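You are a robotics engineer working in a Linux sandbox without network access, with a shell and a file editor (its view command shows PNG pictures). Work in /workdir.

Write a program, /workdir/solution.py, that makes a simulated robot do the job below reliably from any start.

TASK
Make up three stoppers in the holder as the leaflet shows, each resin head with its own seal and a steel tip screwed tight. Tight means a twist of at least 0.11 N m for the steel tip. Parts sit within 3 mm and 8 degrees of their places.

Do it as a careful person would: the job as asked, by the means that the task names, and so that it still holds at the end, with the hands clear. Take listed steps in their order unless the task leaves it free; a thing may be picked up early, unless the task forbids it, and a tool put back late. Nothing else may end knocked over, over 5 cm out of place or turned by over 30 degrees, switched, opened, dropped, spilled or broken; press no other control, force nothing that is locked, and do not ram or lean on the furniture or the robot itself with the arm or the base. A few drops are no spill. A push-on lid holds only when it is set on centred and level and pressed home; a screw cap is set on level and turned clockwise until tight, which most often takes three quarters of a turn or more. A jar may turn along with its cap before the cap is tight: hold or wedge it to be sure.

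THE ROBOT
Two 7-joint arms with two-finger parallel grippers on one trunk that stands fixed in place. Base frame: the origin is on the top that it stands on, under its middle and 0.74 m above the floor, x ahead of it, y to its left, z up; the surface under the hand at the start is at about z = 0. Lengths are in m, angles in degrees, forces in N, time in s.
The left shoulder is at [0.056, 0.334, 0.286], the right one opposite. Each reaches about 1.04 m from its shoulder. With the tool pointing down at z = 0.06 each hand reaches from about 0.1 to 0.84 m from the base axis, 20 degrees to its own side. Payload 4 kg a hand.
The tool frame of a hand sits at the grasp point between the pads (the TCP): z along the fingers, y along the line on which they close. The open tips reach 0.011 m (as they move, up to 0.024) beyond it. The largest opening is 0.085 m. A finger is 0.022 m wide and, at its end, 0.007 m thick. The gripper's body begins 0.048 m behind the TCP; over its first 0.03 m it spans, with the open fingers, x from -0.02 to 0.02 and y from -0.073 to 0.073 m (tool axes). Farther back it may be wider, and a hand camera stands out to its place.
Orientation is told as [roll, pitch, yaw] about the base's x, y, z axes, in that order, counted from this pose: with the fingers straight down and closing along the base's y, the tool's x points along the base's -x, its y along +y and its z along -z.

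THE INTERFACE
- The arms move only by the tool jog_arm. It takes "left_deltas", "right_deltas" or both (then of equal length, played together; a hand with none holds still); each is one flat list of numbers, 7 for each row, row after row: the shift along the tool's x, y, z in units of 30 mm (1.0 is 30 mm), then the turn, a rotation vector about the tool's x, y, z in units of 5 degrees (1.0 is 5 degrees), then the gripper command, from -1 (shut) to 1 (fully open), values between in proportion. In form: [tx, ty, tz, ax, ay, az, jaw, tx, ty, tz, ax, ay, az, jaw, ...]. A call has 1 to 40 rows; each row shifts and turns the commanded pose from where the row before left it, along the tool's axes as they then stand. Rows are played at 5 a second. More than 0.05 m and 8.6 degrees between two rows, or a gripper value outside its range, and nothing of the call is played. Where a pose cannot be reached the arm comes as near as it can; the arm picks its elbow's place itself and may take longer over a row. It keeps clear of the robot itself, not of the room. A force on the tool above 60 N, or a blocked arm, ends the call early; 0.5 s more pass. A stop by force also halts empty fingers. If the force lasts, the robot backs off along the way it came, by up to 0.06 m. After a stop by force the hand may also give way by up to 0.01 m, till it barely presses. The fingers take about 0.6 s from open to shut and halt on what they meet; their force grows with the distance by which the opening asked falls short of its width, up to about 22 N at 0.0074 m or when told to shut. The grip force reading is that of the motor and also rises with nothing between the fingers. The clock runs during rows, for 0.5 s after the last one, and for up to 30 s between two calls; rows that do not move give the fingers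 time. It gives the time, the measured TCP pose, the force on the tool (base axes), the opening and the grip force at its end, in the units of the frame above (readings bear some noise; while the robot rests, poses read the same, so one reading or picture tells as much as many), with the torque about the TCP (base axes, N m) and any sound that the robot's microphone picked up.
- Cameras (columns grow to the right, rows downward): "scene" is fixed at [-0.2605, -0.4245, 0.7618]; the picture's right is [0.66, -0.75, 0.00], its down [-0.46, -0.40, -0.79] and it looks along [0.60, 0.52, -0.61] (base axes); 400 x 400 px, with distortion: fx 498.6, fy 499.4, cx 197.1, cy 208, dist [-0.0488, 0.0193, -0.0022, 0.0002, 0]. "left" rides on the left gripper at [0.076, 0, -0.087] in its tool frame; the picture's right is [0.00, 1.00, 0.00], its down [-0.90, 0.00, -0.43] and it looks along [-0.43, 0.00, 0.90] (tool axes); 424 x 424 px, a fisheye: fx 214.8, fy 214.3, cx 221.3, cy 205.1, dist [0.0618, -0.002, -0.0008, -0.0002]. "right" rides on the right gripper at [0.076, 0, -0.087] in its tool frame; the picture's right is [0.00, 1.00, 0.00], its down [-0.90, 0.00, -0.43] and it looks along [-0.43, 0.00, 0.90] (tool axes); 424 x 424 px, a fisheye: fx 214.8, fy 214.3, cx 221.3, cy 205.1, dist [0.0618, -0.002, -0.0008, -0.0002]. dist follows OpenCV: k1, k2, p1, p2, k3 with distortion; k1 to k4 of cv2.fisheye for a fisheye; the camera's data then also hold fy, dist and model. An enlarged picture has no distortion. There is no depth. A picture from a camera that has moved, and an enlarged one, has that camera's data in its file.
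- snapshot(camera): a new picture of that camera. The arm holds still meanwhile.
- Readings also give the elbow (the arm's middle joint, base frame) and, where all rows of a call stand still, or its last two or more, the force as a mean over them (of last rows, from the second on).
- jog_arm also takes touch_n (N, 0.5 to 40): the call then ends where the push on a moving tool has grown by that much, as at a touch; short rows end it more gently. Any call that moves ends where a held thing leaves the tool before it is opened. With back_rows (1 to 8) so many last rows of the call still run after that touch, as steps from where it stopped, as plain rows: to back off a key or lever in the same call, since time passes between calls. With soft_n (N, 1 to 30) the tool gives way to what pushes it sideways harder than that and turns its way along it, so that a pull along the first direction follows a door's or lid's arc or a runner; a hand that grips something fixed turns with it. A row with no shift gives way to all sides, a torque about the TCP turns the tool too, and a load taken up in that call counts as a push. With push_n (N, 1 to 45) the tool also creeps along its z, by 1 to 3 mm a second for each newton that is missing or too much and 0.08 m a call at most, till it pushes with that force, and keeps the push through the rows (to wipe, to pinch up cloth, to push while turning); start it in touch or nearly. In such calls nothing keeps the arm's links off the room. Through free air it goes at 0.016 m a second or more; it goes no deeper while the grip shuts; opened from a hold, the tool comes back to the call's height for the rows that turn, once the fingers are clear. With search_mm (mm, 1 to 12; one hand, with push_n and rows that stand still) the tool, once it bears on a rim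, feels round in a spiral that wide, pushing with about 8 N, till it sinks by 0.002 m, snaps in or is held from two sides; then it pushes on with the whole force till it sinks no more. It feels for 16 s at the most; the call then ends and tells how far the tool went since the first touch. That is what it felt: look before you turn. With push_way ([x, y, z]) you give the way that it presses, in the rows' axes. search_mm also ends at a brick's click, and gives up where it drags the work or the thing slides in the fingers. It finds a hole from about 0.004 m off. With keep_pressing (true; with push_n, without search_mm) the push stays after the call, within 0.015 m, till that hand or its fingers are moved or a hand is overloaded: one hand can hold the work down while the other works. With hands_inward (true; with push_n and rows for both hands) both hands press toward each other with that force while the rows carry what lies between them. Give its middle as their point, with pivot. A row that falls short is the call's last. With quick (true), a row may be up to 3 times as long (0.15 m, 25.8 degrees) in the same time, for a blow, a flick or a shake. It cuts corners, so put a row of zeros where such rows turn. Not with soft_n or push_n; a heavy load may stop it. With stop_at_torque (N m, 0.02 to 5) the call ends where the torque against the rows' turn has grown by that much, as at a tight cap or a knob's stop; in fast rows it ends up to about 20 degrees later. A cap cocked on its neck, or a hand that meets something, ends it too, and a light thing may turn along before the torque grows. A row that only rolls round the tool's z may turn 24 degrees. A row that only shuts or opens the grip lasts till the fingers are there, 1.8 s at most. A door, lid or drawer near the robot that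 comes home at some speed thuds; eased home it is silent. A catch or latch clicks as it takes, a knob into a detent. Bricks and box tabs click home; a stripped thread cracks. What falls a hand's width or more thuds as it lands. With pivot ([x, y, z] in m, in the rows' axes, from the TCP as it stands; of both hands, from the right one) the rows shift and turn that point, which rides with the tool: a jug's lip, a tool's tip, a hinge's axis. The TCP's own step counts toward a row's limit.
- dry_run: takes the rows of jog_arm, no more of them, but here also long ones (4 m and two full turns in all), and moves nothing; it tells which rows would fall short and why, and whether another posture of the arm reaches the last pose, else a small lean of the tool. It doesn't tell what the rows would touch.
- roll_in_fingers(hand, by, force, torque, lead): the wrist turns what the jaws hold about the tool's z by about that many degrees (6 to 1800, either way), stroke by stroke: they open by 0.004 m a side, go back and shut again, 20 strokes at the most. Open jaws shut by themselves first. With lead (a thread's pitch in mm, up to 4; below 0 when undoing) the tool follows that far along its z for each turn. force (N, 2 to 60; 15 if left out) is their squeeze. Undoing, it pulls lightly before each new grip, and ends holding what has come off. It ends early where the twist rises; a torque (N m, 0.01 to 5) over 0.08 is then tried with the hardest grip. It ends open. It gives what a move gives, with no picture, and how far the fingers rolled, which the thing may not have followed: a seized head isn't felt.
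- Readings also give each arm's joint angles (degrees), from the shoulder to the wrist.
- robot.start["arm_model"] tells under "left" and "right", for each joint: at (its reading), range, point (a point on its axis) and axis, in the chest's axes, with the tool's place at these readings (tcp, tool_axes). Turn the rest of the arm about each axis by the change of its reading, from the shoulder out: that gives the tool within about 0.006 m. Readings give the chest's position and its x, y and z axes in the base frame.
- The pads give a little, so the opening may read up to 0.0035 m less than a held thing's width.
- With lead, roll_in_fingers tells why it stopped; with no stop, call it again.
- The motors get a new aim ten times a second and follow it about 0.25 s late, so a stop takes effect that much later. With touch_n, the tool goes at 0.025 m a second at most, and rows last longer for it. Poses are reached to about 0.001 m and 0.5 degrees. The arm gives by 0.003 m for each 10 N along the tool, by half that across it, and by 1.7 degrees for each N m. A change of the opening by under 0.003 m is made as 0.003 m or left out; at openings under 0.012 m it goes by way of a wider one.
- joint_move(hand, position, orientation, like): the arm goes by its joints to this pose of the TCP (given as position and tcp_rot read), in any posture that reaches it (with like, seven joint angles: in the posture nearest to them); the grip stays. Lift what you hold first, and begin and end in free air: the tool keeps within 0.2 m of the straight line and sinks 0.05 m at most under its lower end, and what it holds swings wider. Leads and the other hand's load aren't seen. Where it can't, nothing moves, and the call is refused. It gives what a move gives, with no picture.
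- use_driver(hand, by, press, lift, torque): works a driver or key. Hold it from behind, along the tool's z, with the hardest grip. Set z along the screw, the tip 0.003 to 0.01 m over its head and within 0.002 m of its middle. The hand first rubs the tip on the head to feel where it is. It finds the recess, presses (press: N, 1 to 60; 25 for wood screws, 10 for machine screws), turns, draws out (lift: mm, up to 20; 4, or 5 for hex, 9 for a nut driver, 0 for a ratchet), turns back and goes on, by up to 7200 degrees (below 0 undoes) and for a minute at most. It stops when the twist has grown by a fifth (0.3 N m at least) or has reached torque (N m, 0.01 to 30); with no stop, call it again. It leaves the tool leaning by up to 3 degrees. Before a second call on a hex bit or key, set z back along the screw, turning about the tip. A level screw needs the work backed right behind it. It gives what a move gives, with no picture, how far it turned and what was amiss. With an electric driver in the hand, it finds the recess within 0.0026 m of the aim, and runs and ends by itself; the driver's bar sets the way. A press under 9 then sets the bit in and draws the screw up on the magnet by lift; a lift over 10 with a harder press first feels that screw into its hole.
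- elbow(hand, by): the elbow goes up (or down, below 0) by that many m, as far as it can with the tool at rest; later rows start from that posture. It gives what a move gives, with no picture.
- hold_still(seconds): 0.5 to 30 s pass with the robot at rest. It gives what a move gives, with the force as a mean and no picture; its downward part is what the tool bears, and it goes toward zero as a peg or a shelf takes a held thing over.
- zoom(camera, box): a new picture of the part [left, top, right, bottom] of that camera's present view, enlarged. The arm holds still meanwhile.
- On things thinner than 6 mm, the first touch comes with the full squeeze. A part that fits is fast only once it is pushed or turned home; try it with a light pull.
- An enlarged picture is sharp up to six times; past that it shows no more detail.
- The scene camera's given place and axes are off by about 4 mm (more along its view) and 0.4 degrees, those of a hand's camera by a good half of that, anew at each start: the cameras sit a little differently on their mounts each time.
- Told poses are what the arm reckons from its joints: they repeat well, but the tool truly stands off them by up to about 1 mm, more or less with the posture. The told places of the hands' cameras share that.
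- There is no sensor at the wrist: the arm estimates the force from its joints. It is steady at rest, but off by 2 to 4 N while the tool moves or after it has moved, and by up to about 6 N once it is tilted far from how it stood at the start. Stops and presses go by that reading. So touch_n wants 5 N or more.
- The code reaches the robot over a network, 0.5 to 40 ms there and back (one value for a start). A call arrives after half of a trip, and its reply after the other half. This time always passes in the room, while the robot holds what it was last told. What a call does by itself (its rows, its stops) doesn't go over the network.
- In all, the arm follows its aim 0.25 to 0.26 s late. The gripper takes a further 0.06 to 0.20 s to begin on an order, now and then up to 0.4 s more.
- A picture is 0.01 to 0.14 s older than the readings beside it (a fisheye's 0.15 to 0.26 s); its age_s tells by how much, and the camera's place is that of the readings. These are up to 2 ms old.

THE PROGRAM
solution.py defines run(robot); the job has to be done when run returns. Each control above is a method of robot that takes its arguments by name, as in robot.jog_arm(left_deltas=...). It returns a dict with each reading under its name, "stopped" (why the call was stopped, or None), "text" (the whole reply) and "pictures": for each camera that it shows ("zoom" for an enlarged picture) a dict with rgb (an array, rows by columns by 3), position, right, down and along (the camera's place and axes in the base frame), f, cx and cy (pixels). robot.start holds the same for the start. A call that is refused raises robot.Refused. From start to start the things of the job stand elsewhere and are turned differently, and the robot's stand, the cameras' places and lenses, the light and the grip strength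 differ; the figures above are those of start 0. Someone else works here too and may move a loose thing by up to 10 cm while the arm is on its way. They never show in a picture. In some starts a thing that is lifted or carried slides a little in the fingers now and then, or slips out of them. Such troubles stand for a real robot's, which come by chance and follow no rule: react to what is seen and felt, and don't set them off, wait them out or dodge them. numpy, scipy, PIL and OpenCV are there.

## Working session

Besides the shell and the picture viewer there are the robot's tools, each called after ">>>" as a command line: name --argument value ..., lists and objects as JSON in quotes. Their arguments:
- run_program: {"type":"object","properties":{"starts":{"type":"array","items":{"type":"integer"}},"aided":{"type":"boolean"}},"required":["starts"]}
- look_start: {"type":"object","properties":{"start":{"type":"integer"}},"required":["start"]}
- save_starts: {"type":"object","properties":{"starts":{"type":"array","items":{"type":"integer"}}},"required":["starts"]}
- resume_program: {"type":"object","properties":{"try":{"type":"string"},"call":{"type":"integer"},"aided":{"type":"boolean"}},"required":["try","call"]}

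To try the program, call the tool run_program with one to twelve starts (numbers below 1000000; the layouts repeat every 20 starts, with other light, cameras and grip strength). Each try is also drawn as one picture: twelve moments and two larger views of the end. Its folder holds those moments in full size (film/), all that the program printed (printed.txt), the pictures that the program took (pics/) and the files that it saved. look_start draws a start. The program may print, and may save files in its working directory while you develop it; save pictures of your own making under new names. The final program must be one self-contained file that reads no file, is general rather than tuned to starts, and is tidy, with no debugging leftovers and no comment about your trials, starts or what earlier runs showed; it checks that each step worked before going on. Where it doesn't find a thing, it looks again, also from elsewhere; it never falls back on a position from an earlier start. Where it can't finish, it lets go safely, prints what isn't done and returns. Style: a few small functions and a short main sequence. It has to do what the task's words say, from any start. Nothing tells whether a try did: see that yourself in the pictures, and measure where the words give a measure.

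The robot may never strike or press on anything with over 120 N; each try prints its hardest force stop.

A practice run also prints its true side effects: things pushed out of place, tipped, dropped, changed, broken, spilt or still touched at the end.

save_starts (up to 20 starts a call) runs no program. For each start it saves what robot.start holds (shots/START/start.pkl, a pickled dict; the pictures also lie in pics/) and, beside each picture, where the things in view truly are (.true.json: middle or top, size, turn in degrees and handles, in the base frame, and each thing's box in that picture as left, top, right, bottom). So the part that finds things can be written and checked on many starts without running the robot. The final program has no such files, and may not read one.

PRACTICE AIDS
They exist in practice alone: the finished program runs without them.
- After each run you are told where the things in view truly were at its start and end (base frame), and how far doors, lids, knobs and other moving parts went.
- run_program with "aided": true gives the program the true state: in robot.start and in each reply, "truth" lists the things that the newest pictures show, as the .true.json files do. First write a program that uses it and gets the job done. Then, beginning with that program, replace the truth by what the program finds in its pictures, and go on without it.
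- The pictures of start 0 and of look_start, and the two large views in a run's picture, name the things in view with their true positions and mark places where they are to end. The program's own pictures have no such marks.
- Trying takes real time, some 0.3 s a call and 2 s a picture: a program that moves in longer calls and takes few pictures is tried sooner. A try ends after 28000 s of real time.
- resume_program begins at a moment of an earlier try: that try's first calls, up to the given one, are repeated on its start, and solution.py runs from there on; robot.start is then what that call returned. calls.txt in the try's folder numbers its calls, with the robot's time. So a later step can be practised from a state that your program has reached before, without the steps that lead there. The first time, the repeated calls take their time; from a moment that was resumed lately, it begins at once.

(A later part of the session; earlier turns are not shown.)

```bash
cd /workdir && cat src/1_parts.py src/2_arm.py src/3_motion.py
```

```text
"""Make up three bottle stoppers in their holder: heads, then seals, then steel tips.

The hand cameras find the holder, the leaflet and the parts by their outlines. Every arm
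posture and path is checked against a model of the room that is built from those pictures.
A part that can't be taken from straight above, such as a tip on its side, is first stood on
a free spot of the bench. Lengths are in metres, angles in degrees, joints in radians.
"""
from contextlib import suppress
from dataclasses import dataclass, replace
from functools import cached_property, partial

import cv2
import numpy as np
from scipy.spatial.transform import Rotation

UP = np.array([0.0, 0.0, 1.0])
FINGERS_DOWN = np.diag([-1.0, 1.0, -1.0])
HANDS = ("left", "right")
OTHER = {"left": "right", "right": "left"}
FULL_OPENING = 0.085
FINGER_HALF = 0.011

HOLDER_SIZE = np.array([0.0716, 0.219, 0.026])
HOLDER_TABS = np.array([0.026, 0.266, 0.005])
POCKET_PITCH = 0.072
THREAD_PITCH, THREAD_TURNS = 1.0, 3     # the pitch is in mm
LEAFLET_WIDTH, LEAFLET_DEPTH, LEAFLET_HEIGHT = 0.42, 0.135, 0.265


class Failed(Exception):
    """A step did not work out; it may be tried again after a new look."""


class Unfinished(Exception):
    """The job can't be carried on."""


class OutOfReach(Failed):
    """The arm can't make a move, and has not begun it."""


def turn(axis, degrees):
    return Rotation.from_euler(axis, degrees, degrees=True).as_matrix()


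def attitude(yaw, tilt=0.0):
    """Tool axes for a yaw and a tilt about the closing line; below 0 the camera is low."""
    return turn("z", yaw) @ turn("y", tilt) @ FINGERS_DOWN


def finger_reach(opening):
    """How far the finger tips stand beyond the TCP."""
    return 0.0237 - 2.1 * (opening - 0.008) ** 2


def lathe(profile, flats=0):
    """The corners of a prism or, with no flats, of a round body, from (half width, height) pairs."""
    count = flats or 24
    angles = (np.arange(count) + 0.5) * 2 * np.pi / count
    ring = np.c_[np.cos(angles), np.sin(angles), np.zeros(count)] / (np.cos(np.pi / count) if flats else 1)
    return np.vstack([ring * half + UP * height for half, height in profile])


def ring(radius, height):
    corners = lathe([(radius, height)])
    return np.stack([corners, np.roll(corners, 1, 0)], 1)


def on_face(way, *strokes):
    """Strokes on an end face, each with a third row: it shows where that times the line of sight is over 1."""
    strokes = np.vstack(strokes)
    return np.concatenate([strokes, np.tile(3 * way * UP, (len(strokes), 1, 1))], 1)


def on_side(gain, *strokes):
    """Likewise for strokes on a round side; the more gain, the farther round they show."""
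    strokes = np.vstack(strokes)
    outward = strokes.mean(axis=1, keepdims=True) * [1, 1, 0]
    return np.concatenate([strokes, gain * outward / np.linalg.norm(outward, axis=2, keepdims=True)], 1)


@dataclass(frozen=True, eq=False)
class Kind:
    """One sort of part: its shape, its colour and how it sits in a stopper."""
    name: str
    width: float
    flats: int          # 0 for a round part
    body: np.ndarray    # corners round the z axis, with the base at 0
    marks: tuple        # likewise for a head's top face and its stud
    lines: np.ndarray   # strokes on the surface: bore, ribs and knurl
    tint: tuple         # log of its brightness over the bench's, of red / green and of blue / green
    weights: tuple      # how much each of these three tells
    grip: float         # finger tips over the base, when it is held upright
    margin: float       # likewise when it is taken lying, to be stood up
    entry: float        # height of the base where it meets its pocket or stud
    seat: float         # height of the base where it comes to rest there
    pitches: tuple      # how far its axis may dip when it lies on its side

    @property
    def opening(self):
        return self.width + 0.012


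def head(name, width, flats, tint):
    half = width / 2 - 0.0002
    top = (half - 0.0016, 0.026)
    body = lathe([(top[0], 0.0), (half, 0.0016), (half, 0.0244), top], flats)
    marks = lathe([top], flats), lathe([(0.0029, 0.026), (0.0029, 0.0545)])
    return Kind(name, width, flats, body, marks, np.zeros((0, 3, 3)), tint, weights=(0.1, 1, 1),
                grip=0.015, margin=0.003, entry=0.027, seat=0.015, pitches=(0,))


def seal(name, tint):
    body = lathe([(0.0095, 0.0), (0.0116, 0.0035), (0.0116, 0.0185), (0.0095, 0.022)])
    ends = [on_face(way, ring(0.0095, height), ring(0.0033, height)) for way, height in ((-1, 0.0), (1, 0.022))]
    ribs = on_side(2, *(ring(0.011, height) for height in np.linspace(0.0035, 0.0185, 4)))
    return Kind(name, 0.022, 0, body, (), np.vstack([*ends, ribs]), tint, weights=(0.3, 1, 1),
                grip=0.004, margin=0.001, entry=0.070, seat=0.041, pitches=(0,))


def steel_tip():
    body = lathe([(0.009, 0.0), (0.01, 0.0015), (0.01, 0.012), (0.009, 0.017), (0.0036, 0.029), (0.0012, 0.031)])
    knurl = on_side(1.4, np.stack([lathe([(0.01, 0.002)]), lathe([(0.01, 0.0115)])], 1))
    lines = np.vstack([knurl, on_face(-1, ring(0.0032, 0.0))])
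    return Kind("steel tip", 0.02, 0, body, (), lines, (-0.1, 0.12, -0.12), weights=(0.15, 0.55, 0.55),
                grip=0.0025, margin=-0.0028, entry=0.070, seat=0.066, pitches=(13, 8, 22))


HEADS = (head("square head", 0.032, 4, (0.1, 0.58, -1.1)),
         head("six-sided head", 0.036, 6, (0.0, -1.05, 0.02)),
         head("eight-sided head", 0.036, 8, (0.1, 0.52, 0.7)))
SEALS = (seal("black seal", (-0.55, 0.02, 0.02)),
         seal("white seal", (0.75, 0.01, 0.0)),
         seal("red seal", (-0.1, 1.15, -0.05)))
TIP = steel_tip()
KINDS = (*HEADS, *SEALS, TIP)
STOPPERS = tuple(zip(HEADS, SEALS, [TIP] * 3))


@dataclass(frozen=True, eq=False)
class Part:
    """A part at rest: upright with a flat facing yaw, or on its side pointing to yaw."""
    kind: Kind
    foot: np.ndarray    # the point of the surface under the middle of its base
    yaw: float = 0.0
    pitch: float = None

    @property
    def lying(self):
        return self.pitch is not None

    @cached_property
    def axes(self):
        return turn("z", self.yaw) @ turn("y", 90 + self.pitch if self.lying else 0)

    @cached_property
    def base(self):
        return self.foot - UP * (self.kind.body @ self.axes[2]).min()

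    @cached_property
    def middle(self):
        return self.base + self.axes[:, 2] * self.kind.body[:, 2].max() / 2

    @cached_property
    def bounds(self):
        """Upright cylinders round the body and round its stud, as x, y, radius and top."""
        pieces = [self.world(corners) for corners in (self.kind.body, *self.kind.marks[1:])]
        return [[*piece[:, :2].mean(axis=0), np.linalg.norm((piece - piece.mean(axis=0))[:, :2], axis=1).max(),
                 piece[:, 2].max()] for piece in pieces]

    def world(self, points):
        return points @ self.axes.T + self.base

    def extent(self, direction):
        """From where to where the body reaches in this direction."""
        reach = self.world(self.kind.body) @ direction
        return reach.min(), reach.max()

    def moved(self, shift):
        return replace(self, foot=self.foot + shift)

    def turned(self, degrees, pitch):
        other = replace(self, yaw=self.yaw + degrees, pitch=pitch)
        return other.moved((self.middle - other.middle) * [1, 1, 0])

    def strokes(self, picture):
        lines, sight = self.kind.lines, (picture.eye - self.middle) @ self.axes
        outlines = [picture.outline(self.world(corners)) for corners in (self.kind.body, *self.kind.marks)]
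        return np.vstack([*outlines, self.world(lines[lines[:, 2] @ sight > np.linalg.norm(sight), :2])])


@dataclass(frozen=True, eq=False)
class Furniture:
    """A large thing on the bench, with axes of its own."""
    foot: np.ndarray
    yaw: float

    def local(self, points):
        return (points - self.foot) @ turn("z", self.yaw)

    def world(self, points):
        return np.asarray(points) @ turn("z", self.yaw).T + self.foot

    def moved(self, shift, degrees=0.0):
        return replace(self, foot=self.foot + shift, yaw=self.yaw + degrees)


class Holder(Furniture):
    """The foot is under its middle; the square pocket lies toward its y."""

    def pocket(self, index):
        return self.world([0.0, (1 - index) * POCKET_PITCH, 0.0])

    def strokes(self, picture):
        top = HOLDER_SIZE * [[0.5, 0.5, 1], [0.5, -0.5, 1], [-0.5, -0.5, 1], [-0.5, 0.5, 1]]
        rims = [self.world(lathe([(kind.width / 2 + 0.001, HOLDER_SIZE[2])], kind.flats))
                + self.pocket(index) - self.foot for index, kind in enumerate(HEADS)]
        return np.vstack([picture.outline(corners) for corners in (self.world(top), *rims)])

    def distance(self, points):
        return np.minimum(*(box_distance(self.local(points), -size / 2, size * [0.5, 0.5, 1])
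                            for size in (HOLDER_SIZE, HOLDER_TABS)))


class Leaflet(Furniture):
    """The foot is the middle of its front edge; it leans back along its x."""

    def strokes(self, picture):
        side, rise = np.array([0, LEAFLET_WIDTH / 2, 0]), np.array([LEAFLET_DEPTH, 0, LEAFLET_HEIGHT]) / 2
        return self.world([[side + rise, side], [side, -side], [-side, rise - side]])

    def distance(self, points):
        x, y, z = np.moveaxis(self.local(points), -1, 0)
        front = (LEAFLET_DEPTH * z - LEAFLET_HEIGHT * x) / np.hypot(LEAFLET_HEIGHT, LEAFLET_DEPTH)
        return np.maximum.reduce([front, np.abs(y) - LEAFLET_WIDTH / 2, z - LEAFLET_HEIGHT])


class Arm:
    """Kinematics of one arm, and the balls that stand for it in clearance checks."""
    SWIVELS = np.radians([0, -20, 20, -45, 45, -70, 70])
    LINK_RADII = np.array([0.062, 0.055, 0.05, 0.05, 0.055, 0.062, 0.052, 0.05, 0.05, 0.056])

    def __init__(self, start, name):
        model = start["arm_model"][name]
        chest, origin = np.array(start["chest axes"]), np.array(start["chest position"])
        self.at, self.limits = np.radians(model["at"]), np.radians(model["range"])
        self.points = np.array(model["point"]) @ chest + origin
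        self.spins = np.array(model["axis"]) @ chest
        self.spins /= np.linalg.norm(self.spins, axis=1, keepdims=True)
        self.tcp = np.array(model["tcp"]) @ chest + origin
        self.tool = Rotation.from_matrix((np.array(model["tool_axes"]) @ chest).T).as_matrix()
        tcp, tool, points, spins = (x[0] for x in self.forward(np.zeros((1, 7))))
        self.straight, self.signs, self.shoulder = tool, np.sign(spins.sum(axis=1)), points[1]
        self.upper, self.fore, self.hand = np.diff([*points[[1, 3, 5], 2], tcp[2]])

    def forward(self, q):
        """TCP, tool axes, joint places and joint axes for each row of joint angles."""
        axes, shift = np.tile(np.eye(3), (len(q), 1, 1)), np.zeros((len(q), 3))
        points, spins = [], []
        for point, spin, angle in zip(self.points, self.spins, (q - self.at).T):
            points.append(axes @ point + shift)
            spins.append(axes @ spin)
            axes = axes @ Rotation.from_rotvec(np.outer(angle, spin)).as_matrix()
            shift = points[-1] - axes @ point
        return axes @ self.tcp + shift, axes @ self.tool, np.stack(points, 1), np.stack(spins, 1)

    def follow(self, q, places, axes, steps=6):
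        """Joint angles for the poses by least motion from q, and whether they get there."""
        for _ in range(steps):
            tcp, tool, points, spins = self.forward(q)
            twist = Rotation.from_matrix(axes @ tool.transpose(0, 2, 1)).as_rotvec()
            error = np.c_[places - tcp, 0.3 * twist]
            rates = np.concatenate([np.cross(spins, tcp[:, None] - points), 0.3 * spins], 2)
            gram = rates.transpose(0, 2, 1) @ rates + 1e-4 * np.eye(6)
            q = q + np.clip(rates @ np.linalg.solve(gram, error[..., None]), -0.3, 0.3)[..., 0]
        return q, (np.linalg.norm(error, axis=1) < 5e-4) & (self.slack(q) > 0.015)

    def slack(self, q):
        return np.minimum(q - self.limits[:, 0], self.limits[:, 1] - q).min(axis=1)

    def postures(self, places, axes):
        """Rough joint angles for each pose, elbow swung and wrist flipped, and whose they are."""
        swivels = len(self.SWIVELS)
        which = np.repeat(np.arange(len(places)), swivels)
        swivel = np.tile(self.SWIVELS, len(places))[:, None]
        line = (places - self.hand * axes[:, :, 2] - self.shoulder)[which]
        span = np.linalg.norm(line, axis=1, keepdims=True)
        line /= span
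        side = np.cross(UP, line)
        side /= np.linalg.norm(side, axis=1, keepdims=True) + 1e-9
        out = np.cos(swivel) * np.cross(line, side) + np.sin(swivel) * side
        rise, inner = (np.arccos(np.clip((a * a + b * b - c * c) / (2 * a * b), -0.999, 0.999))
                       for a, b, c in ((self.upper, span, self.fore), (self.upper, self.fore, span)))
        along, across = np.cos(rise) * line + np.sin(rise) * out, np.sin(rise) * line - np.cos(rise) * out
        upper = np.stack([across, np.cross(along, across), along], 2)
        fore = upper @ Rotation.from_rotvec((np.pi - inner) * [0, 1, 0]).as_matrix()
        shoulder = euler_zyz(upper)
        shoulder = np.where(np.abs(shoulder[0][:, 2:]) < 2.0, *shoulder)
        wrists = euler_zyz(fore.transpose(0, 2, 1) @ axes[which] @ self.straight.T)
        q = np.vstack([np.c_[shoulder, np.pi - inner, wrist] for wrist in wrists]) * self.signs
        near = np.tile(span[:, 0] < self.upper + self.fore, 2) & (self.slack(q) > -0.1)
        return q[near], np.tile(which, 2)[near]

    def balls(self, q, opening, load=0.0):
        """Centres and radii: first the links, then the hand from the wrist to the finger tips."""
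        tcp, tool, points, _ = self.forward(q)
        links = [points[:, a] + share * (points[:, b] - points[:, a])
                 for a, b, shares in ((1, 3, (0, 0.2, 0.4, 0.6, 0.8)), (3, 5, (0, 0.25, 0.5, 0.75, 1)))
                 for share in shares]
        hand = hand_balls(opening, load)
        centres = tcp[:, None] + hand[:, :3] @ tool.transpose(0, 2, 1)
        return np.concatenate([np.stack(links, 1), centres], 1), np.r_[self.LINK_RADII, hand[:, 3]]


def euler_zyz(axes):
    """Both sets of angles about z, y and z that give these axes."""
    first = np.c_[np.arctan2(axes[:, 1, 2], axes[:, 0, 2]), np.arccos(np.clip(axes[:, 2, 2], -1, 1)),
                  np.arctan2(axes[:, 2, 1], -axes[:, 2, 0])]
    second = first * [1, -1, 1] - np.sign(first) * [np.pi, 0, np.pi]
    return first, second


def hand_balls(opening, load):
    """The wrist, the cameras, the gripper and its load as x, y, z and radius in the tool frame."""
    pad, tip = opening / 2, finger_reach(opening)
    half = [(0.0055, pad + 0.0045, tip - 0.0055, 0.0055), (-0.0055, pad + 0.0045, tip - 0.0055, 0.0055),
            (0.004, pad + 0.008, tip - 0.017, 0.0095), (-0.004, pad + 0.008, tip - 0.017, 0.0095),
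            (0.0, pad + 0.012, tip - 0.036, 0.018), (0.0, pad / 2 + 0.032, -0.038, 0.022),
< truncated lines 329-332 >
...load)]
    return np.vstack([middle, half, np.array(half) * [1, -1, 1, 1]])


def box_distance(points, low, high):
    outside = np.maximum(low - points, points - high)
    return np.linalg.norm(np.maximum(outside, 0), axis=-1) + np.minimum(outside.max(axis=-1), 0)


def rod_distance(points, start, end):
    start, line = np.asarray(start), np.subtract(end, start)
    share = np.clip((points - start) @ line / (line @ line), 0, 1)
    return np.linalg.norm(points - start - share[..., None] * line, axis=-1)


class Room:
    """What is known to stand on the bench."""

    def __init__(self):
        self.holder = self.leaflet = None
        self.loose = []         # parts that are still to be fitted
        self.others = []        # where small things stand that are no parts
        self.fitted = [[], [], []]

    def in_use(self, points):
        """Whether these points are over the part of the bench on which parts may lie."""
        x, y, _ = (points - self.holder.foot).T
        return (points[:, 0] > -0.08) & (x < 0.37) & (-0.62 < y) & (y < 0.44) & (x + np.abs(y) < 0.68)

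    def bench(self, step):
        """Points all over the part of the bench that is in use and not under anything large."""
        points = self.holder.foot + grid(0.6, step)
        clear = np.minimum(self.holder.distance(points), self.leaflet.distance(points)) > 0.005
        return points[clear & self.in_use(points)]

    def furniture_distance(self, points):
        """To the leaflet and the holder, the walls, and whatever stands on the left and in the far corners."""
        if self.leaflet is None:
            return np.minimum(np.maximum(points[..., 2] - LEAFLET_HEIGHT, 0.3 - points[..., 0]),
                              points[..., 2] - 0.1)
        x, y, z = np.moveaxis(points - self.holder.foot, -1, 0)
        left, corners = np.maximum(z - 0.07, 0.45 - y), np.maximum(z - 0.3, 0.7 * (0.72 - x - np.abs(y)))
        return np.minimum.reduce([self.leaflet.distance(points) - 0.008, self.holder.distance(points),
                                  left, corners, 0.4 - x, 0.74 + y])

    def missing(self):
        """The kinds of which too few are known."""
        wanted, known = sum(STOPPERS, ()), [part.kind for part in self.parts()]
        return [kind for kind in KINDS if known.count(kind) < wanted.count(kind)]

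    def parts(self):
        return self.loose + sum(self.fitted, [])

    def loose_parts(self, kind):
        return [part for part in self.loose if part.kind is kind]

    def things_distance(self, points, ignore=()):
        cylinders = [cylinder for part in self.parts() if part not in ignore for cylinder in part.bounds]
        cylinders += [[x, y, 0.02, 0.05] for x, y, _ in self.others]
        distance, low = np.ones(points.shape[:-1]), points[..., 2] < 0.2
        if cylinders:
            x, y, radius, top = np.array(cylinders).T
            near = points[low][:, None]
            beside, above = np.hypot(near[..., 0] - x, near[..., 1] - y) - radius, near[..., 2] - top
            distance[low] = (np.hypot(np.maximum(beside, 0), np.maximum(above, 0))
                             + np.minimum(np.maximum(beside, above), 0)).min(axis=1)
        return distance


@dataclass(frozen=True, eq=False)
class Aim:
    """A pose of the tool, the pose from which it is approached, and how little it is liked."""
    place: np.ndarray
    axes: np.ndarray
    approach: np.ndarray
    cost: float = 0.0
    part: Part = None       # the part as it is taken or set down there


@dataclass(frozen=True, eq=False)
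class Plan:
    """An aim with the hand for it and the arm's posture at the start of the approach."""
    hand: str
    aim: Aim
    posture: np.ndarray
    cost: float


class Body:
    """The robot's two arms, moved so that they keep clear of the room and of each other."""
    PARKED = np.radians([-120, -5, 0, 120, 0, 60, 90])

    def __init__(self, robot, room):
        self.robot, self.room, self.state = robot, room, dict(robot.start)
        self.arms = {hand: Arm(robot.start, hand) for hand in HANDS}
        self.opening = {hand: FULL_OPENING for hand in HANDS}
        self.load = {hand: 0.0 for hand in HANDS}       # the width of what a hand holds
        self.hover = None       # the hand that is down at work, and the place that it came from
        self.refused = {hand: [] for hand in HANDS}     # postures that turned out to be of no use
        self.dice = np.random.default_rng(0)

    def call(self, control, **arguments):
        try:
            reply = getattr(self.robot, control)(**arguments)
        except self.robot.Refused as refusal:
            raise OutOfReach(f"{control} was refused: {refusal}") from refusal
        self.state.update(reply)
        for hand, load in self.load.items():
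            if self.width(hand) < load - 0.004:
                self.load[hand] = self.width(hand) * (self.width(hand) > 0.004)
                raise Failed("the part slipped in the fingers")
        return reply

    def pose(self, hand):
        return np.array(self.state[f"{hand}_position"]), turn("xyz", self.state[f"{hand}_tcp_rot"]) @ FINGERS_DOWN

    def joints(self, hand):
        return np.radians(self.state[f"{hand}_joint angles"])

    def width(self, hand):
        return self.state[f"{hand}_gripper_width"]

    def trunk_distance(self, points):
        """To the trunk, the space behind it and the arms' feet."""
        x, y, z = np.moveaxis(points, -1, 0)
        gaps = [box_distance(points, np.array([-0.1, -0.028, 0.085]), np.array([0.073, 0.028, 0.11])),
                rod_distance(points, (0, 0, -0.05), (0, 0, 0.045)) - 0.047,
                np.hypot(np.maximum(x + 0.26 * np.maximum(z - 0.1, 0), 0), y) - 0.02]
        gaps += [rod_distance(points, arm.shoulder * [1, 1, 0], arm.shoulder) - 0.058 for arm in self.arms.values()]
        return np.minimum.reduce(gaps)

    def arm_distance(self, points, hand, parked=False):
        """To an arm as it now stands, or as it does when parked."""
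        centres, radii = self.arms[hand].balls((self.PARKED if parked else self.joints(hand))[None], self.width(hand))
        return np.minimum.reduce([np.linalg.norm(points - centre, axis=-1) - radius
                                  for centre, radius in zip(centres[0], radii) if radius > 0.02])

    def clearance(self, hand, q, opening, load=0.0, ignore=(), parked=False, floor=0.0):
        """For each posture the least gap, to the room and (less a margin) to the robot."""
        centres, radii = self.arms[hand].balls(q, opening, load)
        room = np.minimum(self.room.furniture_distance(centres), self.room.things_distance(centres, ignore))
        bench = centres[..., 2] - radii - floor + np.where(radii < 0.02, 0.01, -0.005)
        robot = np.minimum(self.trunk_distance(centres[:, 3:]) - 0.008,
                           self.arm_distance(centres[:, 3:], OTHER[hand], parked) - 0.03)
        own = np.linalg.norm(centres[:, :5, None] - centres[:, None, 10:], axis=-1) - radii[:5, None] - radii[10:]
        return np.minimum.reduce([gap.reshape(len(q), -1).min(axis=1)
                                  for gap in (room - radii, bench, robot - radii[3:], own - 0.008)])

    def plans(self, aims, opening, hands=HANDS, ignore=()):
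        """The aims that can be reached and approached with room to spare, the best first."""
        found = []
        places, axes, approaches = (np.array([getattr(aim, name) for aim in aims])
                                    for name in ("place", "axes", "approach"))
        for hand in hands if aims else ():
            arm = self.arms[hand]
            q, which = arm.postures(places, axes)
            gap, slack = np.ones(len(q)), np.ones(len(q))
            for share in (0.0, 0.3, 0.65, 1.0) if approaches.any() else (0.0,):
                if len(q):
                    q, reached = arm.follow(q, (places + share * approaches)[which], axes[which])
                    gap = np.minimum(gap, self.clearance(hand, q, opening, ignore=ignore, parked=True))
                    slack = np.minimum(slack, arm.slack(q))
                    q, which, gap, slack = (x[reached & (gap > 0)] for x in (q, which, gap, slack))
            costs = (0.25 * np.abs(q - self.joints(hand)).max(axis=1) + 0.4 * np.abs(q[:, 2])
                     + 0.3 * (np.abs(q[:, 4]) > 1.8) + 6 * np.maximum(0.25 - slack, 0)
                     + 2 * np.maximum(0.8 - q[:, 3], 0) + 150 * np.maximum(0.01 - gap, 0))
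            for posture in self.refused[hand]:
                costs[np.abs(q - posture).max(axis=1) < 0.25] = np.inf
            for index in np.unique(which[costs < np.inf]):
                best = np.argmin(np.where(which == index, costs, np.inf))
                found.append(Plan(hand, aims[index], q[best], costs[best] + aims[index].cost))
        return sorted(found, key=lambda plan: plan.cost)

    def route(self, hand, goal):
        """Postures that lead to the goal on clear straight lines in joint space."""
        ends, limits = np.array([self.joints(hand), goal]), self.arms[hand].limits + [0.05, -0.05]
        bulk = {"load": 0.028} if self.load[hand] else {"floor": 0.045}
        gaps = partial(self.clearance, hand, opening=max(self.width(hand), 0.02), **bulk)
        end_gaps = gaps(ends)

        def advance(start, end):
            q = subdivide(start, end, 0.05)
            needed = (end_gaps - 0.003 + 0.05 * np.abs(q[:, None] - ends).max(axis=2)).min(axis=1)
            return q[np.logical_and.accumulate(gaps(q) > np.minimum(needed, 0.025))]

        targets = (ends[0] + self.dice.random((300, 1)) * (goal - ends[0])
                   + np.linspace(0.2, 1.2, 300)[:, None] * self.dice.normal(size=(300, 7)))
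        way = find_way(*ends, [goal, *np.clip(targets, *limits.T)], advance)
        if way is None:
            raise OutOfReach(f"there is no clear way for the {hand} arm")
        return shorten(shorten(way, advance)[::-1], advance)[::-1]

    def travel(self, hand, goal):
        way = self.route(hand, goal)
        for q in np.vstack([subdivide(a, b, 0.9) for a, b in zip(way, way[1:])]):
            tcp, tool, _, _ = self.arms[hand].forward(q[None])
            angles = Rotation.from_matrix(tool[0] @ FINGERS_DOWN).as_euler("xyz", degrees=True)
            reply = self.call("joint_move", hand=hand, position=tcp[0].tolist(),
                              orientation=angles.tolist(), like=np.degrees(q).tolist())
            if reply["stopped"]:
                raise Failed(f"the {hand} arm was stopped on its way: {reply['stopped']}")

    def park(self, hand):
        if np.abs(self.joints(hand) - self.PARKED).max() > 0.5:
            self.travel(hand, self.PARKED)

    def go_to(self, plans):
        """Go to the start of the first plan whose approach the robot also finds to be in reach."""
        for plan in plans[:6]:
            with suppress(OutOfReach):
                self.park(OTHER[plan.hand])
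                self.travel(plan.hand, plan.posture)
                rows = self.rows(plan.hand, plan.aim.place, plan.aim.axes, 0.02)
                if not plan.aim.approach.any() or "fall short" not in self.robot.dry_run(**rows)["text"]:
                    return plan
            self.refused[plan.hand].append(plan.posture)
        raise OutOfReach("no posture reaches the place")

    def rows(self, hand, place, axes, step):
        """Arguments for jog_arm that lead straight to a pose."""
        tcp, tool = self.pose(hand)
        twist = Rotation.from_matrix(tool.T @ axes).as_rotvec(degrees=True)
        count = int(np.clip(np.ceil(max(np.linalg.norm(place - tcp) / step, np.linalg.norm(twist) / 6)), 1, 40))
        rows = []
        for _ in range(count):
            rows += [*(place - tcp) @ tool / count / 0.03, *twist / count / 5, self.jaw(hand)]
            tool = tool @ Rotation.from_rotvec(twist / count, degrees=True).as_matrix()
        return {f"{hand}_deltas": [float(x) for x in rows]}

    def jaw(self, hand):
        return 2 * self.opening[hand] / FULL_OPENING - 1

    def jog(self, hand, place, axes=None, step=0.015, **options):
        axes = self.pose(hand)[1] if axes is None else axes
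        return self.call("jog_arm", **self.rows(hand, place, axes, step), **options)

    def stay(self, hand, count=1, **options):
        return self.call("jog_arm", **{f"{hand}_deltas": [0, 0, 0, 0, 0, 0, self.jaw(hand)] * count}, **options)

    def set_jaws(self, hand, opening):
        self.opening[hand], self.load[hand] = opening, 0.0
        self.stay(hand)

    def feel_down(self, hand, place, axes, force=7):
        """Move slowly to the pose till the tool bears on something; tells how far short it ends."""
        self.hover = self.hover or (hand, self.pose(hand)[0])
        for _ in range(4):
            before = self.pose(hand)[0][2]
            stopped = self.jog(hand, place, axes, 0.003, touch_n=force)["stopped"]
            short = self.pose(hand)[0][2] - place[2]
            if not stopped or short < 0.004 or before - place[2] - short < 0.001:
                break
        return short

    def back_out(self):
        """Take the hand that is down at work up again, the way that it came, with nothing in it but its load."""
        if self.hover:
            hand, place = self.hover
            if not (self.load[hand] or self.opening[hand]):
                self.set_jaws(hand, self.width(hand) + 0.008)
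            if self.jog(hand, place, step=0.008)["stopped"]:
                self.call("elbow", hand=hand, by=0.05)
                self.jog(hand, place, step=0.008)
            self.hover = None


def subdivide(start, end, step):
    count = max(1, int(np.ceil(np.abs(end - start).max() / step)))
    return np.linspace(start, end, count + 1)[1:]


def find_way(start, goal, targets, advance):
    """Grow a tree of clear ways from either end, toward the targets in turn, till the two meet."""
    def grow(tree, target):
        way = min(tree, key=lambda way: np.linalg.norm(way[-1] - target))
        branches = [way + [q] for q in advance(way[-1], target)[::-5]]
        tree += branches
        return branches[0] if branches else way

    trees = [[start]], [[goal]]
    for count, target in enumerate(targets):
        first = grow(trees[count % 2], target)
        second = grow(trees[1 - count % 2], first[-1])
        if np.allclose(first[-1], second[-1]):
            return (first + second[-2::-1])[::-1 if count % 2 else 1]
    return None


def shorten(way, advance):
    """The way with its corners cut wherever the straight line is clear."""
    if len(way) <= 2:
        return way
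    later = [(index, q) for index in range(1, len(way)) for q in subdivide(way[index - 1], way[index], 0.3)]
    for index, q in later[::-1]:
        if index == 1 or len(advance(way[0], q)) == len(subdivide(way[0], q, 0.05)):
            rest = way[index:] if np.allclose(q, way[index]) else [q, *way[index:]]
            return [way[0], *shorten(rest, advance)]
```

```bash
cd /workdir && cat src/5_eyes.py src/6_job.py
```

```text
class Eyes:
    """The hand cameras: brings one over a place and takes enlarged pictures."""
    SIGHT = turn("y", -10) @ UP     # a line of sight in the tool frame that passes the fingers

    def __init__(self, body):
        self.body, self.room = body, body.room
        self.lens, self.mount, self.offset = {}, {}, {hand: np.zeros(3) for hand in HANDS}
        self.tried = []     # where on the holder a fallen part has been thought to be
        for hand in HANDS:
            lens, (tcp, tool) = body.robot.start["pictures"][hand], body.pose(hand)
            self.lens[hand] = lens
            self.mount[hand] = ((lens["position"] - tcp) @ tool,
                                np.array([lens["right"], lens["down"], lens["along"]]) @ tool)

    def viewpoints(self, point, distance, yaws=range(0, 360, 30), hands=HANDS):
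        """Plans for a free view of the point, the steepest first."""
        aims = []
        for yaw in yaws:
            for tilt in (10, -2, 22, -15, 35, -30):
                axes = attitude(yaw, tilt)
                sight = axes @ self.SIGHT
                line = point - np.outer(np.arange(0.05, distance, 0.02), sight)
                if self.body.trunk_distance(line).min() > 0.012:
                    place = point - distance * sight - axes @ self.mount[hands[0]][0]
                    aims.append(Aim(place, axes, np.zeros(3), abs(tilt - 10) / 20))
        return self.body.plans(aims, FULL_OPENING, hands)

    def zoom(self, hand, point, radius):
        """An enlarged picture of what lies within the radius round the point."""
        (tcp, tool), (eye, axes), lens = self.body.pose(hand), self.mount[hand], self.lens[hand]
        ray = axes @ ((point - tcp) @ tool - eye)
        angle = np.arctan2(np.hypot(*ray[:2]), ray[2])
        reach = lens["f"] * angle * (1 + lens["dist"][0] * angle ** 2)
        middle = np.array([lens["cx"], lens["cy"]]) + reach * ray[:2] / (np.hypot(*ray[:2]) + 1e-9)
        half = max(lens["f"] * np.arctan(radius / np.linalg.norm(ray)), 16)
        middle = np.clip(middle, half, len(lens["rgb"]) - half)
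        box = np.r_[middle - half, middle + half].round().astype(int).tolist()
        return Picture(self.body.call("zoom", camera=hand, box=box)["pictures"]["zoom"], self.offset[hand])

    def settle(self):
        self.body.call("hold_still", seconds=0.5)

    def look_at(self, point, distance, radius, **choices):
        hand = self.body.go_to(self.viewpoints(point, distance, **choices)).hand
        self.settle()
        return hand, self.zoom(hand, point, radius)

    def survey(self):
        """Find the holder and the leaflet from high above, if need be from several sides."""
        for point, yaw in (((0.33, -0.1, 0), 0), ((0.3, -0.2, 0), 30), ((0.3, 0.1, 0), -30), ((0.3, -0.1, 0), 60)):
            with suppress(Failed):
                found = locate_furniture(self.look_at(np.array(point), 0.55, 0.45, yaws=(yaw,))[1])
                if found:
                    self.room.holder, self.room.leaflet = found
                    return
        raise Failed("the holder and the leaflet were not found")

    def calibrate(self):
        """Views of the holder from round about tell its place and how each camera truly sits."""
        rows, feet, yaws = [0.1 * np.eye(8)[2:]], [np.zeros(6)], []
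        for index, hand in enumerate(HANDS):
            for yaw in (0, 120, 240):
                with suppress(Failed):
                    _, picture = self.look_at(self.room.holder.foot + UP * HOLDER_SIZE[2], 0.28, 0.135,
                                              yaws=(yaw - 30, yaw, yaw + 30), hands=(hand,))
                    holder, score = measure_holder(picture, self.room.holder)
                    if score > 0.55:
                        rows.append(np.c_[np.eye(3, 2), np.kron(np.eye(2)[index], -picture.axes.T)])
                        feet.append(holder.foot)
                        yaws.append(holder.yaw)
        if len(yaws) < 2:
            raise Failed("the holder could not be measured")
        solved = np.linalg.lstsq(np.vstack(rows), np.concatenate(feet), rcond=None)[0]
        self.room.holder = Holder(np.r_[solved[:2], 0.0], np.median(yaws))
        self.offset = dict(zip(HANDS, solved[2:].reshape(2, 3)))

    def gaps(self, picture, points):
        """How closely the lines of sight to these points pass the furniture and the robot."""
        heights = np.r_[0.002, 0.012, 0.02, 0.027, np.arange(0.04, 0.55 * picture.eye[2], 0.022)]
        shares = (heights - points[:, 2:]) / (picture.eye[2] - points[:, 2:])
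        lines = points[:, None] + shares[..., None] * (picture.eye - points)[:, None]
        gaps = [self.room.holder.distance(lines), self.room.leaflet.distance(lines) - 0.004,
                self.body.trunk_distance(lines), *(self.body.arm_distance(lines, hand) for hand in HANDS)]
        return np.where(picture.shows(points), np.min(gaps, axis=(0, 2)), -1)

    def scan(self, point, distance, least):
        """Bring up to date what is known to lie round a point of the bench."""
        room, raised = self.room, 0.012 * UP
        hand, picture = self.look_at(point, distance, 0.375 * distance)
        cells = point + raised + grid(0.55 * distance, 0.004)
        places = spots(picture, cells, self.gaps(picture, cells) > 0.003) - raised

        def gone(place):
            return (self.in_view(picture, place[None])[0]
                    and not np.any(np.linalg.norm((places - place)[:, :2], axis=1) < 0.02))

        room.loose = [part for part in room.loose if not gone(part.middle)]
        room.others = [place for place in room.others if not gone(place + raised)]
        for place in places[picture.shows(places + raised, 12) & room.in_use(places)]:
            if room.things_distance(place[None])[0] > 0.004:
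                part = identify(self.zoom(hand, place + raised, 0.045), place, KINDS, least,
                                unlikely=set(KINDS) - set(room.missing()))
                if part and room.things_distance(part.middle[None])[0] > 0:
                    room.loose.append(part)
                elif not part and self.gaps(picture, place[None] + raised)[0] > 0.02:
                    room.others.append(place)
        return picture

    def in_view(self, picture, points):
        return picture.shows(points, 24) & (self.gaps(picture, points) > 0.008)

    def search(self, near, distance=0.48, least=0.4):
        """Scan ever farther from a point, till no part is missing or the whole bench has been seen."""
        cells = self.room.bench(0.025) + 0.012 * UP
        cells = cells[self.body.trunk_distance(cells) > 0.012]
        for _ in range(30):
            if not (self.room.missing() and len(cells)):
                break
            worth = np.exp(-np.linalg.norm((cells - near)[:, :2], axis=1) / 0.12)
            apart = np.linalg.norm(cells[:, None] - cells, axis=2)
            best = np.argmax((apart < 0.33 * distance) @ worth)
            seen = apart[best] < 0.04
            with suppress(Failed):
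                seen |= self.in_view(self.scan(cells[best] * [1, 1, 0], distance, least), cells)
            cells = cells[~seen]

    def search_holder(self, kind, least):
        """A part that has fallen onto the holder or onto a stopper, as nearly as its pose can be told."""
        room, found = self.room, []
        for index, fitted in enumerate(room.fitted):
            pocket = room.holder.pocket(index)
            top = pocket + HOLDER_SIZE[2] * UP
            on_stud = [pocket + later.seat * UP for later in STOPPERS[index][len(fitted):] if fitted]
            with suppress(Failed):
                _, picture = self.look_at(top, 0.24, 0.065)
                found += [(part, score - 0.1 * sum(np.linalg.norm(part.middle - tried) < 0.006 for tried in self.tried))
                          for point in (*top + grid(0.025, 0.025), *on_stud)
                          for part, score in candidates(picture, point, [kind])
                          if point[2] > top[2] or room.things_distance(part.middle[None])[0] > 0.002]
        part = likeliest(found, least)
        self.tried += [part.middle] if part else []
        return part

    def confirm(self, hand, part):
        """Whether the part shows at its place, from where the hand is or else from straight above."""
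        def shown(picture):
            seen, score = refine(picture, part)
            return score > 0.35 and tint_error(picture, seen) < 0.5

        return shown(self.zoom(hand, part.middle, 0.045)) or shown(self.look_at(part.middle, 0.2, 0.045)[1])


SKEWS = (0, 15, 30, 90, 45, 75, 60)     # of the jaws to a part, the best first


def finger_ends(kind, axes):
    """The two corners of a finger's end, from the TCP, as they stand when it holds the part."""
    return finger_reach(kind.width) * axes[:, 2] + np.outer([-1, 1], FINGER_HALF * axes[:, 0])


def grasp(part, yaw, tilt, depth=0.0004):
    """The aim for taking a part round its thickest place, with the finger tips this far over its foot."""
    axes = attitude(yaw, tilt)
    ends, across = finger_ends(part.kind, axes), axes[:, 1]
    contact = ends.mean(axis=0) + np.sign(tilt) * (ends[0] - ends[1]) / 4
    waist = part.world(UP * min(0.4 * part.kind.width, 0.013))
    waist += across * (np.mean(part.extent(across)) - waist @ across)
    height = part.foot[2] + depth - ends[:, 2].min()
    return Aim(np.r_[(waist - contact)[:2], height], axes, 0.06 * UP, abs(tilt) / 15, part)


def slanted(aim):
    """The same aim, approached from the side that the hand leans to."""
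    return replace(aim, approach=0.03 * UP - 0.045 * aim.axes[:, 2], cost=aim.cost + 0.5)


def standing_grasp(part, tilt):
    """The aim for taking a lying part from the side of its point, with its base left free."""
    aim, axis = grasp(part, part.yaw + 180 * (tilt < 0), tilt), part.axes[:, 2]
    free = ((aim.place + finger_ends(part.kind, aim.axes) - part.base) @ axis).min()
    slide = (part.kind.margin - free) * axis * [1, 1, 0] / (1 - axis[2] ** 2)
    return replace(aim, place=aim.place + slide, cost=0.0)


def yaws_alike(kind):
    return np.arange(0, 360, 360 / (kind.flats or 24))


def upright_grasps(part, tilts):
    aims = [grasp(part, part.yaw + 90 + yaw, tilt, part.kind.grip) for yaw in yaws_alike(part.kind) for tilt in tilts]
    return aims + [slanted(aim) for aim in aims if aim.cost]


def standing_grasps(part):
    return [standing_grasp(part, tilt) for tilt in (-25 - part.pitch, -22 - part.pitch, 60, 66)]


def low_grasps(part, skew):
    """The aims for taking a part low down as it rests, with the jaws this much askew, and the opening for them."""
    aims = [grasp(part, part.yaw + yaw, tilt)
            for yaw in {skew, -skew, 180 + skew, 180 - skew} for tilt in (0, -10, 10, -22, 22, -38, 38)]
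    aims += [replace(aim, place=aim.place + shift * np.cross(UP, aim.axes[:, 1]), cost=aim.cost + 0.5)
             for aim in aims for shift in (-0.006, 0.006)]
    return aims, np.ptp(part.extent(aims[0].axes[:, 1])) + 0.011


def carry(part, aim, target, rise):
    """The aim that sets a part, which was taken at an aim, down as the target."""
    turning = target.axes @ part.axes.T
    return Aim(target.base + turning @ (aim.place - part.base), turning @ aim.axes, rise * UP, part=target)


def turn_between(part, other):
    """The least turn about the vertical that makes the one part look like the other."""
    if not (part.lying or part.kind.flats):
        return 0.0
    period = (180 if part.kind in SEALS else 360) if part.lying else 360 / part.kind.flats
    return (other.yaw - part.yaw + period / 2) % period - period / 2


def agrees(seen, part):
    return (seen.lying == part.lying and abs(turn_between(part, seen)) < 10
            and np.linalg.norm(seen.middle - part.middle) < 0.005)


def roomy(plans):
    """The plans in which the arm is unfolded enough to roll the wrist to and fro."""
    return [plan for plan in plans if plan.posture[3] < np.radians(122)]


def holds(plans):
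    """The plans in groups of the same hand and tilt."""
    groups = {}
    for plan in plans:
        groups.setdefault((plan.hand, round(plan.aim.axes[2, 0], 2)), []).append(plan)
    return list(groups.values())


class Job:
    """Takes the parts one at a time and fits them."""
    ATTEMPTS = 30

    def __init__(self, robot):
        self.room = Room()
        self.body = Body(robot, self.room)
        self.eyes = Eyes(self.body)
        self.held = None        # the hand, the part as it was taken and the aim at which it was
        self.doubts = 0         # how often in a row a part was not resting as expected
        self.turned = 0.0       # how far the tip in work has been rolled down its thread

    def look_round(self):
        for hand in HANDS:
            x, y, z = self.body.pose(hand)[0]
            for place in ((x - 0.03, y, max(z, 0.33)), (0.32, y, 0.35)):
                self.body.jog(hand, np.array(place), step=0.03)
        self.eyes.survey()
        self.eyes.calibrate()
        self.eyes.search(self.room.holder.foot)

    def seat_plans(self, hand, part, aim, index):
        """Ways to bring a part, held as at the aim, to its seat."""
        kind, holder = part.kind, self.room.holder
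        seats = [Part(kind, holder.pocket(index) + kind.seat * UP, holder.yaw + yaw) for yaw in yaws_alike(kind)]
        aims = [carry(part, aim, seat, kind.entry - kind.seat + 0.035) for seat in seats]
        plans = self.body.plans(aims, kind.opening, (hand,), ignore=self.room.fitted[index])
        return roomy(plans) if kind is TIP else plans

    def fitting_plans(self, part, index, ignore=()):
        """Ways to take an upright part so that the same hand can fit it."""
        aims = upright_grasps(part, (0,) if part.kind is TIP else (0, -15, 15, -28, 28))
        options = []
        for plans in holds(self.body.plans(aims, part.kind.opening, ignore=[part, *ignore])):
            if not options or plans[0].cost < min(cost for cost, _ in options):
                seats = self.seat_plans(plans[0].hand, part, plans[0].aim, index)
                options += [(plans[0].cost + seat.cost, plans) for seat in seats[:1]]
        return min(options, key=lambda option: option[0])[1] if options else []

    def free_spots(self, part):
        """Places on the bench with room round them, well apart, the handiest for this part first."""
        room, points = self.room, self.room.bench(0.03) + 0.01 * UP
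        gaps = np.minimum.reduce([room.things_distance(points, [part]), room.furniture_distance(points),
                                  room.leaflet.distance(points) - 0.03, self.body.trunk_distance(points) - 0.05])
        costs = sum(np.linalg.norm(points - near, axis=1) for near in (part.foot, room.holder.foot))
        order, spots = np.argsort(costs - 8 * np.minimum(gaps, 0.08)), []
        for point in points[order][gaps[order] > 0.04] * [1, 1, 0]:
            if all(np.linalg.norm(point - spot) > 0.065 for spot in spots):
                spots.append(point)
        return spots[:20]

    def spot_plans(self, hand, part, aim, pitch, index=None):
        """Ways to set a part, held as at the aim, on a free spot; with an index, one that leads on to that stopper."""
        body, kind, found = self.body, part.kind, []
        for rank, spot in enumerate(self.free_spots(part)):
            aims = [carry(part, aim, Part(kind, spot, yaw, pitch), 0.06) for yaw in range(0, 360, 20)]
            plans = body.plans(aims, kind.opening, (hand,), ignore=[part])
            if index is not None and pitch is None:
                plans = [plan for plan in plans[:2] if self.fitting_plans(plan.aim.part, index, [part])]
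            elif index is not None:
                aims = [standing_grasps(plan.aim.part)[0] for plan in plans]
                onward = {plan.aim.part: plan.cost for plan in body.plans(aims, kind.opening, ignore=[part])[::-1]}
                plans = [replace(plan, cost=(plan.cost + onward[plan.aim.part]) / 2)
                         for plan in plans if plan.aim.part in onward]
            found = sorted(found + plans, key=lambda plan: plan.cost)
            if found and found[0].cost < 1.3 + 0.1 * rank:
                break
        return found

    def take(self, part, plans, opening):
        """Take the part if a last look finds it where it was, or at the third try by feel; tells whether it did."""
        body, kind = self.body, part.kind
        plan = body.go_to(plans)
        body.set_jaws(plan.hand, opening)
        picture = self.eyes.zoom(plan.hand, part.middle, 0.045)
        seen = identify(picture, np.r_[part.middle[:2], part.foot[2]], [kind], 0.3)
        self.room.loose.remove(part)
        if seen and agrees(seen, part):
            part = part.moved((seen.middle - part.middle) * [1, 1, 0]).turned(turn_between(part, seen), part.pitch)
        elif self.doubts < 2:
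            self.doubts += 1
            if seen is None:
                raise Failed(f"the {kind.name} is no longer where it was")
            self.room.loose.append(seen)
            return False
        self.doubts = 0
        self.grip(plan.hand, carry(plan.aim.part, plan.aim, part, 0.0))
        body.back_out()
        return True

    def grip(self, hand, aim, allowed=0.003):
        """Lower the open fingers to within so much of the aim, and shut them on its part."""
        body, kind = self.body, aim.part.kind
        opening, posture = body.opening[hand], body.joints(hand)
        if body.feel_down(hand, aim.place, aim.axes) > allowed:
            body.refused[hand].append(posture)
            raise Failed(f"the fingers met something beside the {kind.name}")
        body.set_jaws(hand, 0.0)
        if not kind.width - 0.004 < body.width(hand) < opening - 0.003:
            body.set_jaws(hand, opening)
            raise Failed(f"the fingers did not close on the {kind.name}")
        along = np.cross(UP, aim.axes[:, 1])    # the jaws centre the part across them, but not along them
        aim = replace(aim, place=aim.place + along * ((body.pose(hand)[0] - aim.place) @ along))
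        body.load[hand], self.held = body.width(hand), (hand, aim.part, aim)

    def put_down(self, plans, allowed=0.012):
        """Set the held part on the bench, unless it meets something more than so far above it."""
        body, plan = self.body, self.body.go_to(plans)
        hand, aim = plan.hand, plan.aim
        if body.feel_down(hand, aim.place - 0.008 * UP, aim.axes, force=5) - 0.008 > allowed:
            self.room.others.append(aim.part.foot)
            raise Failed("something lies on the free spot")
        body.set_jaws(hand, max(body.width(hand), aim.part.kind.width) + 0.016)
        self.room.loose.append(aim.part)
        body.back_out()

    def lay_aside(self):
        """Come up, and put down whatever is in the fingers, however it hangs there."""
        self.body.back_out()
        if any(self.body.load.values()):
            self.put_down(self.spot_plans(*self.held, self.held[1].pitch), np.inf)

    def grip_unseen(self, plans, opening, allowed):
        plan = self.body.go_to(plans)
        self.body.set_jaws(plan.hand, opening)
        self.grip(plan.hand, plan.aim, allowed)

    def grip_tip(self, tip):
        """Take hold of a tip that is on its stud, ready to roll it."""
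        self.grip_unseen(roomy(self.body.plans(upright_grasps(tip, [0]), TIP.opening)), TIP.opening, 0.003)

    def move_aside(self, part):
        """Take a part with the fingers wide open, however it rests, and lay it on a free spot."""
        choices = [low_grasps(part, skew) for skew in SKEWS]
        opening = min(max(opening for _, opening in choices) + 0.006, FULL_OPENING)
        aims = [replace(aim, cost=aim.cost + 0.3 * rank * part.lying)
                for rank, (aims, _) in enumerate(choices) for aim in aims]
        self.grip_unseen(self.body.plans(aims, opening), opening, 0.008)
        self.lay_aside()

    def restage(self, part, index):
        """Stand or move a part so that it is a step nearer to being fitted; tells if there is a way to."""
        best = standing_grasps(part) if part.lying else upright_grasps(part, (0, -15, 15, -30, 30, 45, 60))
        choices = [(best, part.kind.opening, None), *((*low_grasps(part, skew), part.pitch) for skew in SKEWS)]
        for aims, opening, pitch in choices:
            for plans in holds(self.body.plans(aims, opening, ignore=[part])):
                if self.spot_plans(plans[0].hand, part, plans[0].aim, pitch, index):
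                    if self.take(part, plans, opening):
                        self.put_down(self.spot_plans(*self.held, pitch, index))
                    return True
        return False

    def insert(self, index):
        """Lower the held part onto its seat, feeling round for it if it meets the rim."""
        body, (hand, part, _) = self.body, self.held
        aim, kind = body.go_to(self.seat_plans(*self.held, index)).aim, part.kind
        place, allowed = aim.place, min(0.4 * (kind.entry - kind.seat), 0.006)
        for attempt in range(3):
            if attempt:
                body.stay(hand, 2, push_n=10, search_mm=5, push_way=(-UP @ aim.axes).tolist())
                place = np.r_[body.pose(hand)[0][:2], place[2]]
            if body.pose(hand)[0][2] > place[2] + allowed:
                body.feel_down(hand, place - 0.004 * UP, aim.axes)
            if body.pose(hand)[0][2] < place[2] + allowed:
                return aim.part
        if kind is TIP and body.pose(hand)[0][2] < place[2] + 0.012:
            return aim.part     # it may only have slid in the fingers; the rolling will tell
        raise Failed(f"the {kind.name} did not go down onto its seat")

    def centre_on(self, tip):
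        """Take a tip that is on its stud anew by its knurl, unless the fingers are just there."""
        body, hand, aim = self.body, self.held[0], grasp(tip, 0, 0, TIP.grip)
        place, axes = body.pose(hand)
        if np.linalg.norm(place - aim.place) > 0.0015:
            body.set_jaws(hand, TIP.opening)
            self.grip(hand, replace(aim, axes=axes))

    def roll(self, degrees, **options):
        """Roll the held tip along its thread; tells how far, and why the rolling stopped."""
        hand = self.held[0]
        self.body.load[hand] = 0.0
        reply = self.body.call("roll_in_fingers", hand=hand, by=degrees,
                               lead=float(np.sign(degrees) * THREAD_PITCH), **options)
        if "shut on nothing" in reply["text"]:
            raise Failed("the steel tip has left its stud")
        self.turned = max(self.turned + reply.get("fingers rolled", 0.0), 0.0)
        return reply["stopped"] or ""

    def screw_tight(self, tip):
        """Roll the tip down its whole thread, till the twist reads well over the 0.11 N m that count as tight."""
        self.centre_on(tip)
        for torque in (0.16, 0.16, 0.15, 0.14, 0.13):
            stop = self.roll(900, torque=torque)
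            if "rose to the torque" in stop:
                if self.turned > 200 * THREAD_TURNS:
                    return tip.moved(-THREAD_TURNS * THREAD_PITCH / 1000 * UP)
                break
            if stop:
                self.body.back_out()
                self.grip_tip(tip)
        if "come off" in self.roll(-1500):
            self.body.load[self.held[0]] = self.body.width(self.held[0])
        raise Failed("the steel tip did not run down its thread")

    def nip_up(self, tip):
        """The twist is read only roughly, so take the tip by its knurl and turn on till the hardest grip slips."""
        self.centre_on(tip)
        self.roll(45, force=60, torque=0.3)

    def finish(self, part, index):
        """Screw the seated part tight if it is a tip, let go of it, and see that it is in place."""
        if part.kind is TIP:
            part = self.screw_tight(part)
            self.nip_up(part)
        self.body.set_jaws(self.held[0], part.kind.opening)
        self.body.back_out()
        self.room.fitted[index].append(part)
        if not self.eyes.confirm(self.held[0], part):
            self.room.fitted[index].remove(part)
            raise Failed(f"the {part.kind.name} is not on its seat")

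    def rescue(self, part):
        """Take a part off the holder; but a tip on a stud would take its stopper along, so that is screwed tight."""
        holder = self.room.holder
        if part.kind is not TIP or part.lying or part.foot[2] < TIP.seat - 0.001:
            return self.move_aside(part)
        index = min(range(3), key=lambda index: np.linalg.norm(holder.pocket(index) - part.foot))
        tip = Part(TIP, holder.pocket(index) + TIP.seat * UP)
        self.grip_tip(tip)
        return self.finish(tip, index)

    def recover(self, kind):
        """Lay down what is held, and look for whatever has gone astray."""
        self.lay_aside()
        near = min((self.body.pose(hand)[0] for hand in HANDS), key=lambda tcp: tcp[2])
        for distance, least_on_bench, least_on_holder in ((0.42, 0.4, 0.3), (0.3, 0.4, 0.2), (0.36, 0.3, 0.05)):
            self.eyes.search(near, distance, least_on_bench)
            for missing in self.room.missing():
                part = self.eyes.search_holder(missing, least_on_holder)
                if part:
                    self.rescue(part)
            if self.room.loose_parts(kind) or kind not in self.room.missing():
                return
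            self.room.loose, self.room.others = [], []
        raise Unfinished(f"the {kind.name} was not found")

    def advance(self, kind, index):
        """Fit a part of this kind or else make that easier, if need be by moving a neighbour away."""
        loose, pocket = self.room.loose, self.room.holder.pocket(index)
        parts = sorted(self.room.loose_parts(kind), key=lambda part: part.lying + np.linalg.norm(part.foot - pocket))
        for part in parts:
            plans = [] if part.lying else self.fitting_plans(part, index)
            if plans and self.take(part, plans, kind.opening):
                self.turned = 0.0
                self.finish(self.insert(index), index)
            if plans or self.restage(part, index):
                return
        for other in [other for other in loose if 0 < np.linalg.norm(other.middle - parts[0].middle) < 0.07]:
            if self.restage(other, [other.kind in kinds for kinds in STOPPERS].index(True)):
                return
        if self.room.others:
            self.room.others = []
        else:
            loose.remove(parts[0])
            self.room.others = [parts[0].middle * [1, 1, 0]]
        raise Failed(f"the {kind.name} can't be taken where it lies")

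    def add(self, step, index):
        """Give a stopper the part that this step asks for, whatever has to be done first."""
        kind, trouble = STOPPERS[index][step], False
        for _ in range(self.ATTEMPTS):
            try:
                if len(self.room.fitted[index]) > step:
                    return
                if trouble or not self.room.loose_parts(kind):
                    self.recover(kind)
                else:
                    self.advance(kind, index)
                trouble = False
            except Failed as failure:
                print(f"Trying again: {failure}.")
                trouble = True
        raise Unfinished(f"the {kind.name} could not be fitted")

    def withdraw(self):
        """Leave nothing in the fingers, and take the hands away."""
        with suppress(Failed):
            self.lay_aside()
        for hand in HANDS:
            with suppress(Failed):
                self.body.park(hand)


def run(robot):
    job = Job(robot)
    try:
        job.look_round()
        for step in range(3):
            for index in range(len(STOPPERS)):
                job.add(step, index)
        print("All three stoppers are made up.")
    except (Failed, Unfinished) as failure:
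        left = [f"{kind.name} in the {kinds[0].name}'s pocket"
                for kinds, fitted in zip(STOPPERS, job.room.fitted) for kind in kinds[len(fitted):]]
        print(f"Stopping: {failure}. Not done: {'; '.join(left)}.")
    job.withdraw()
```

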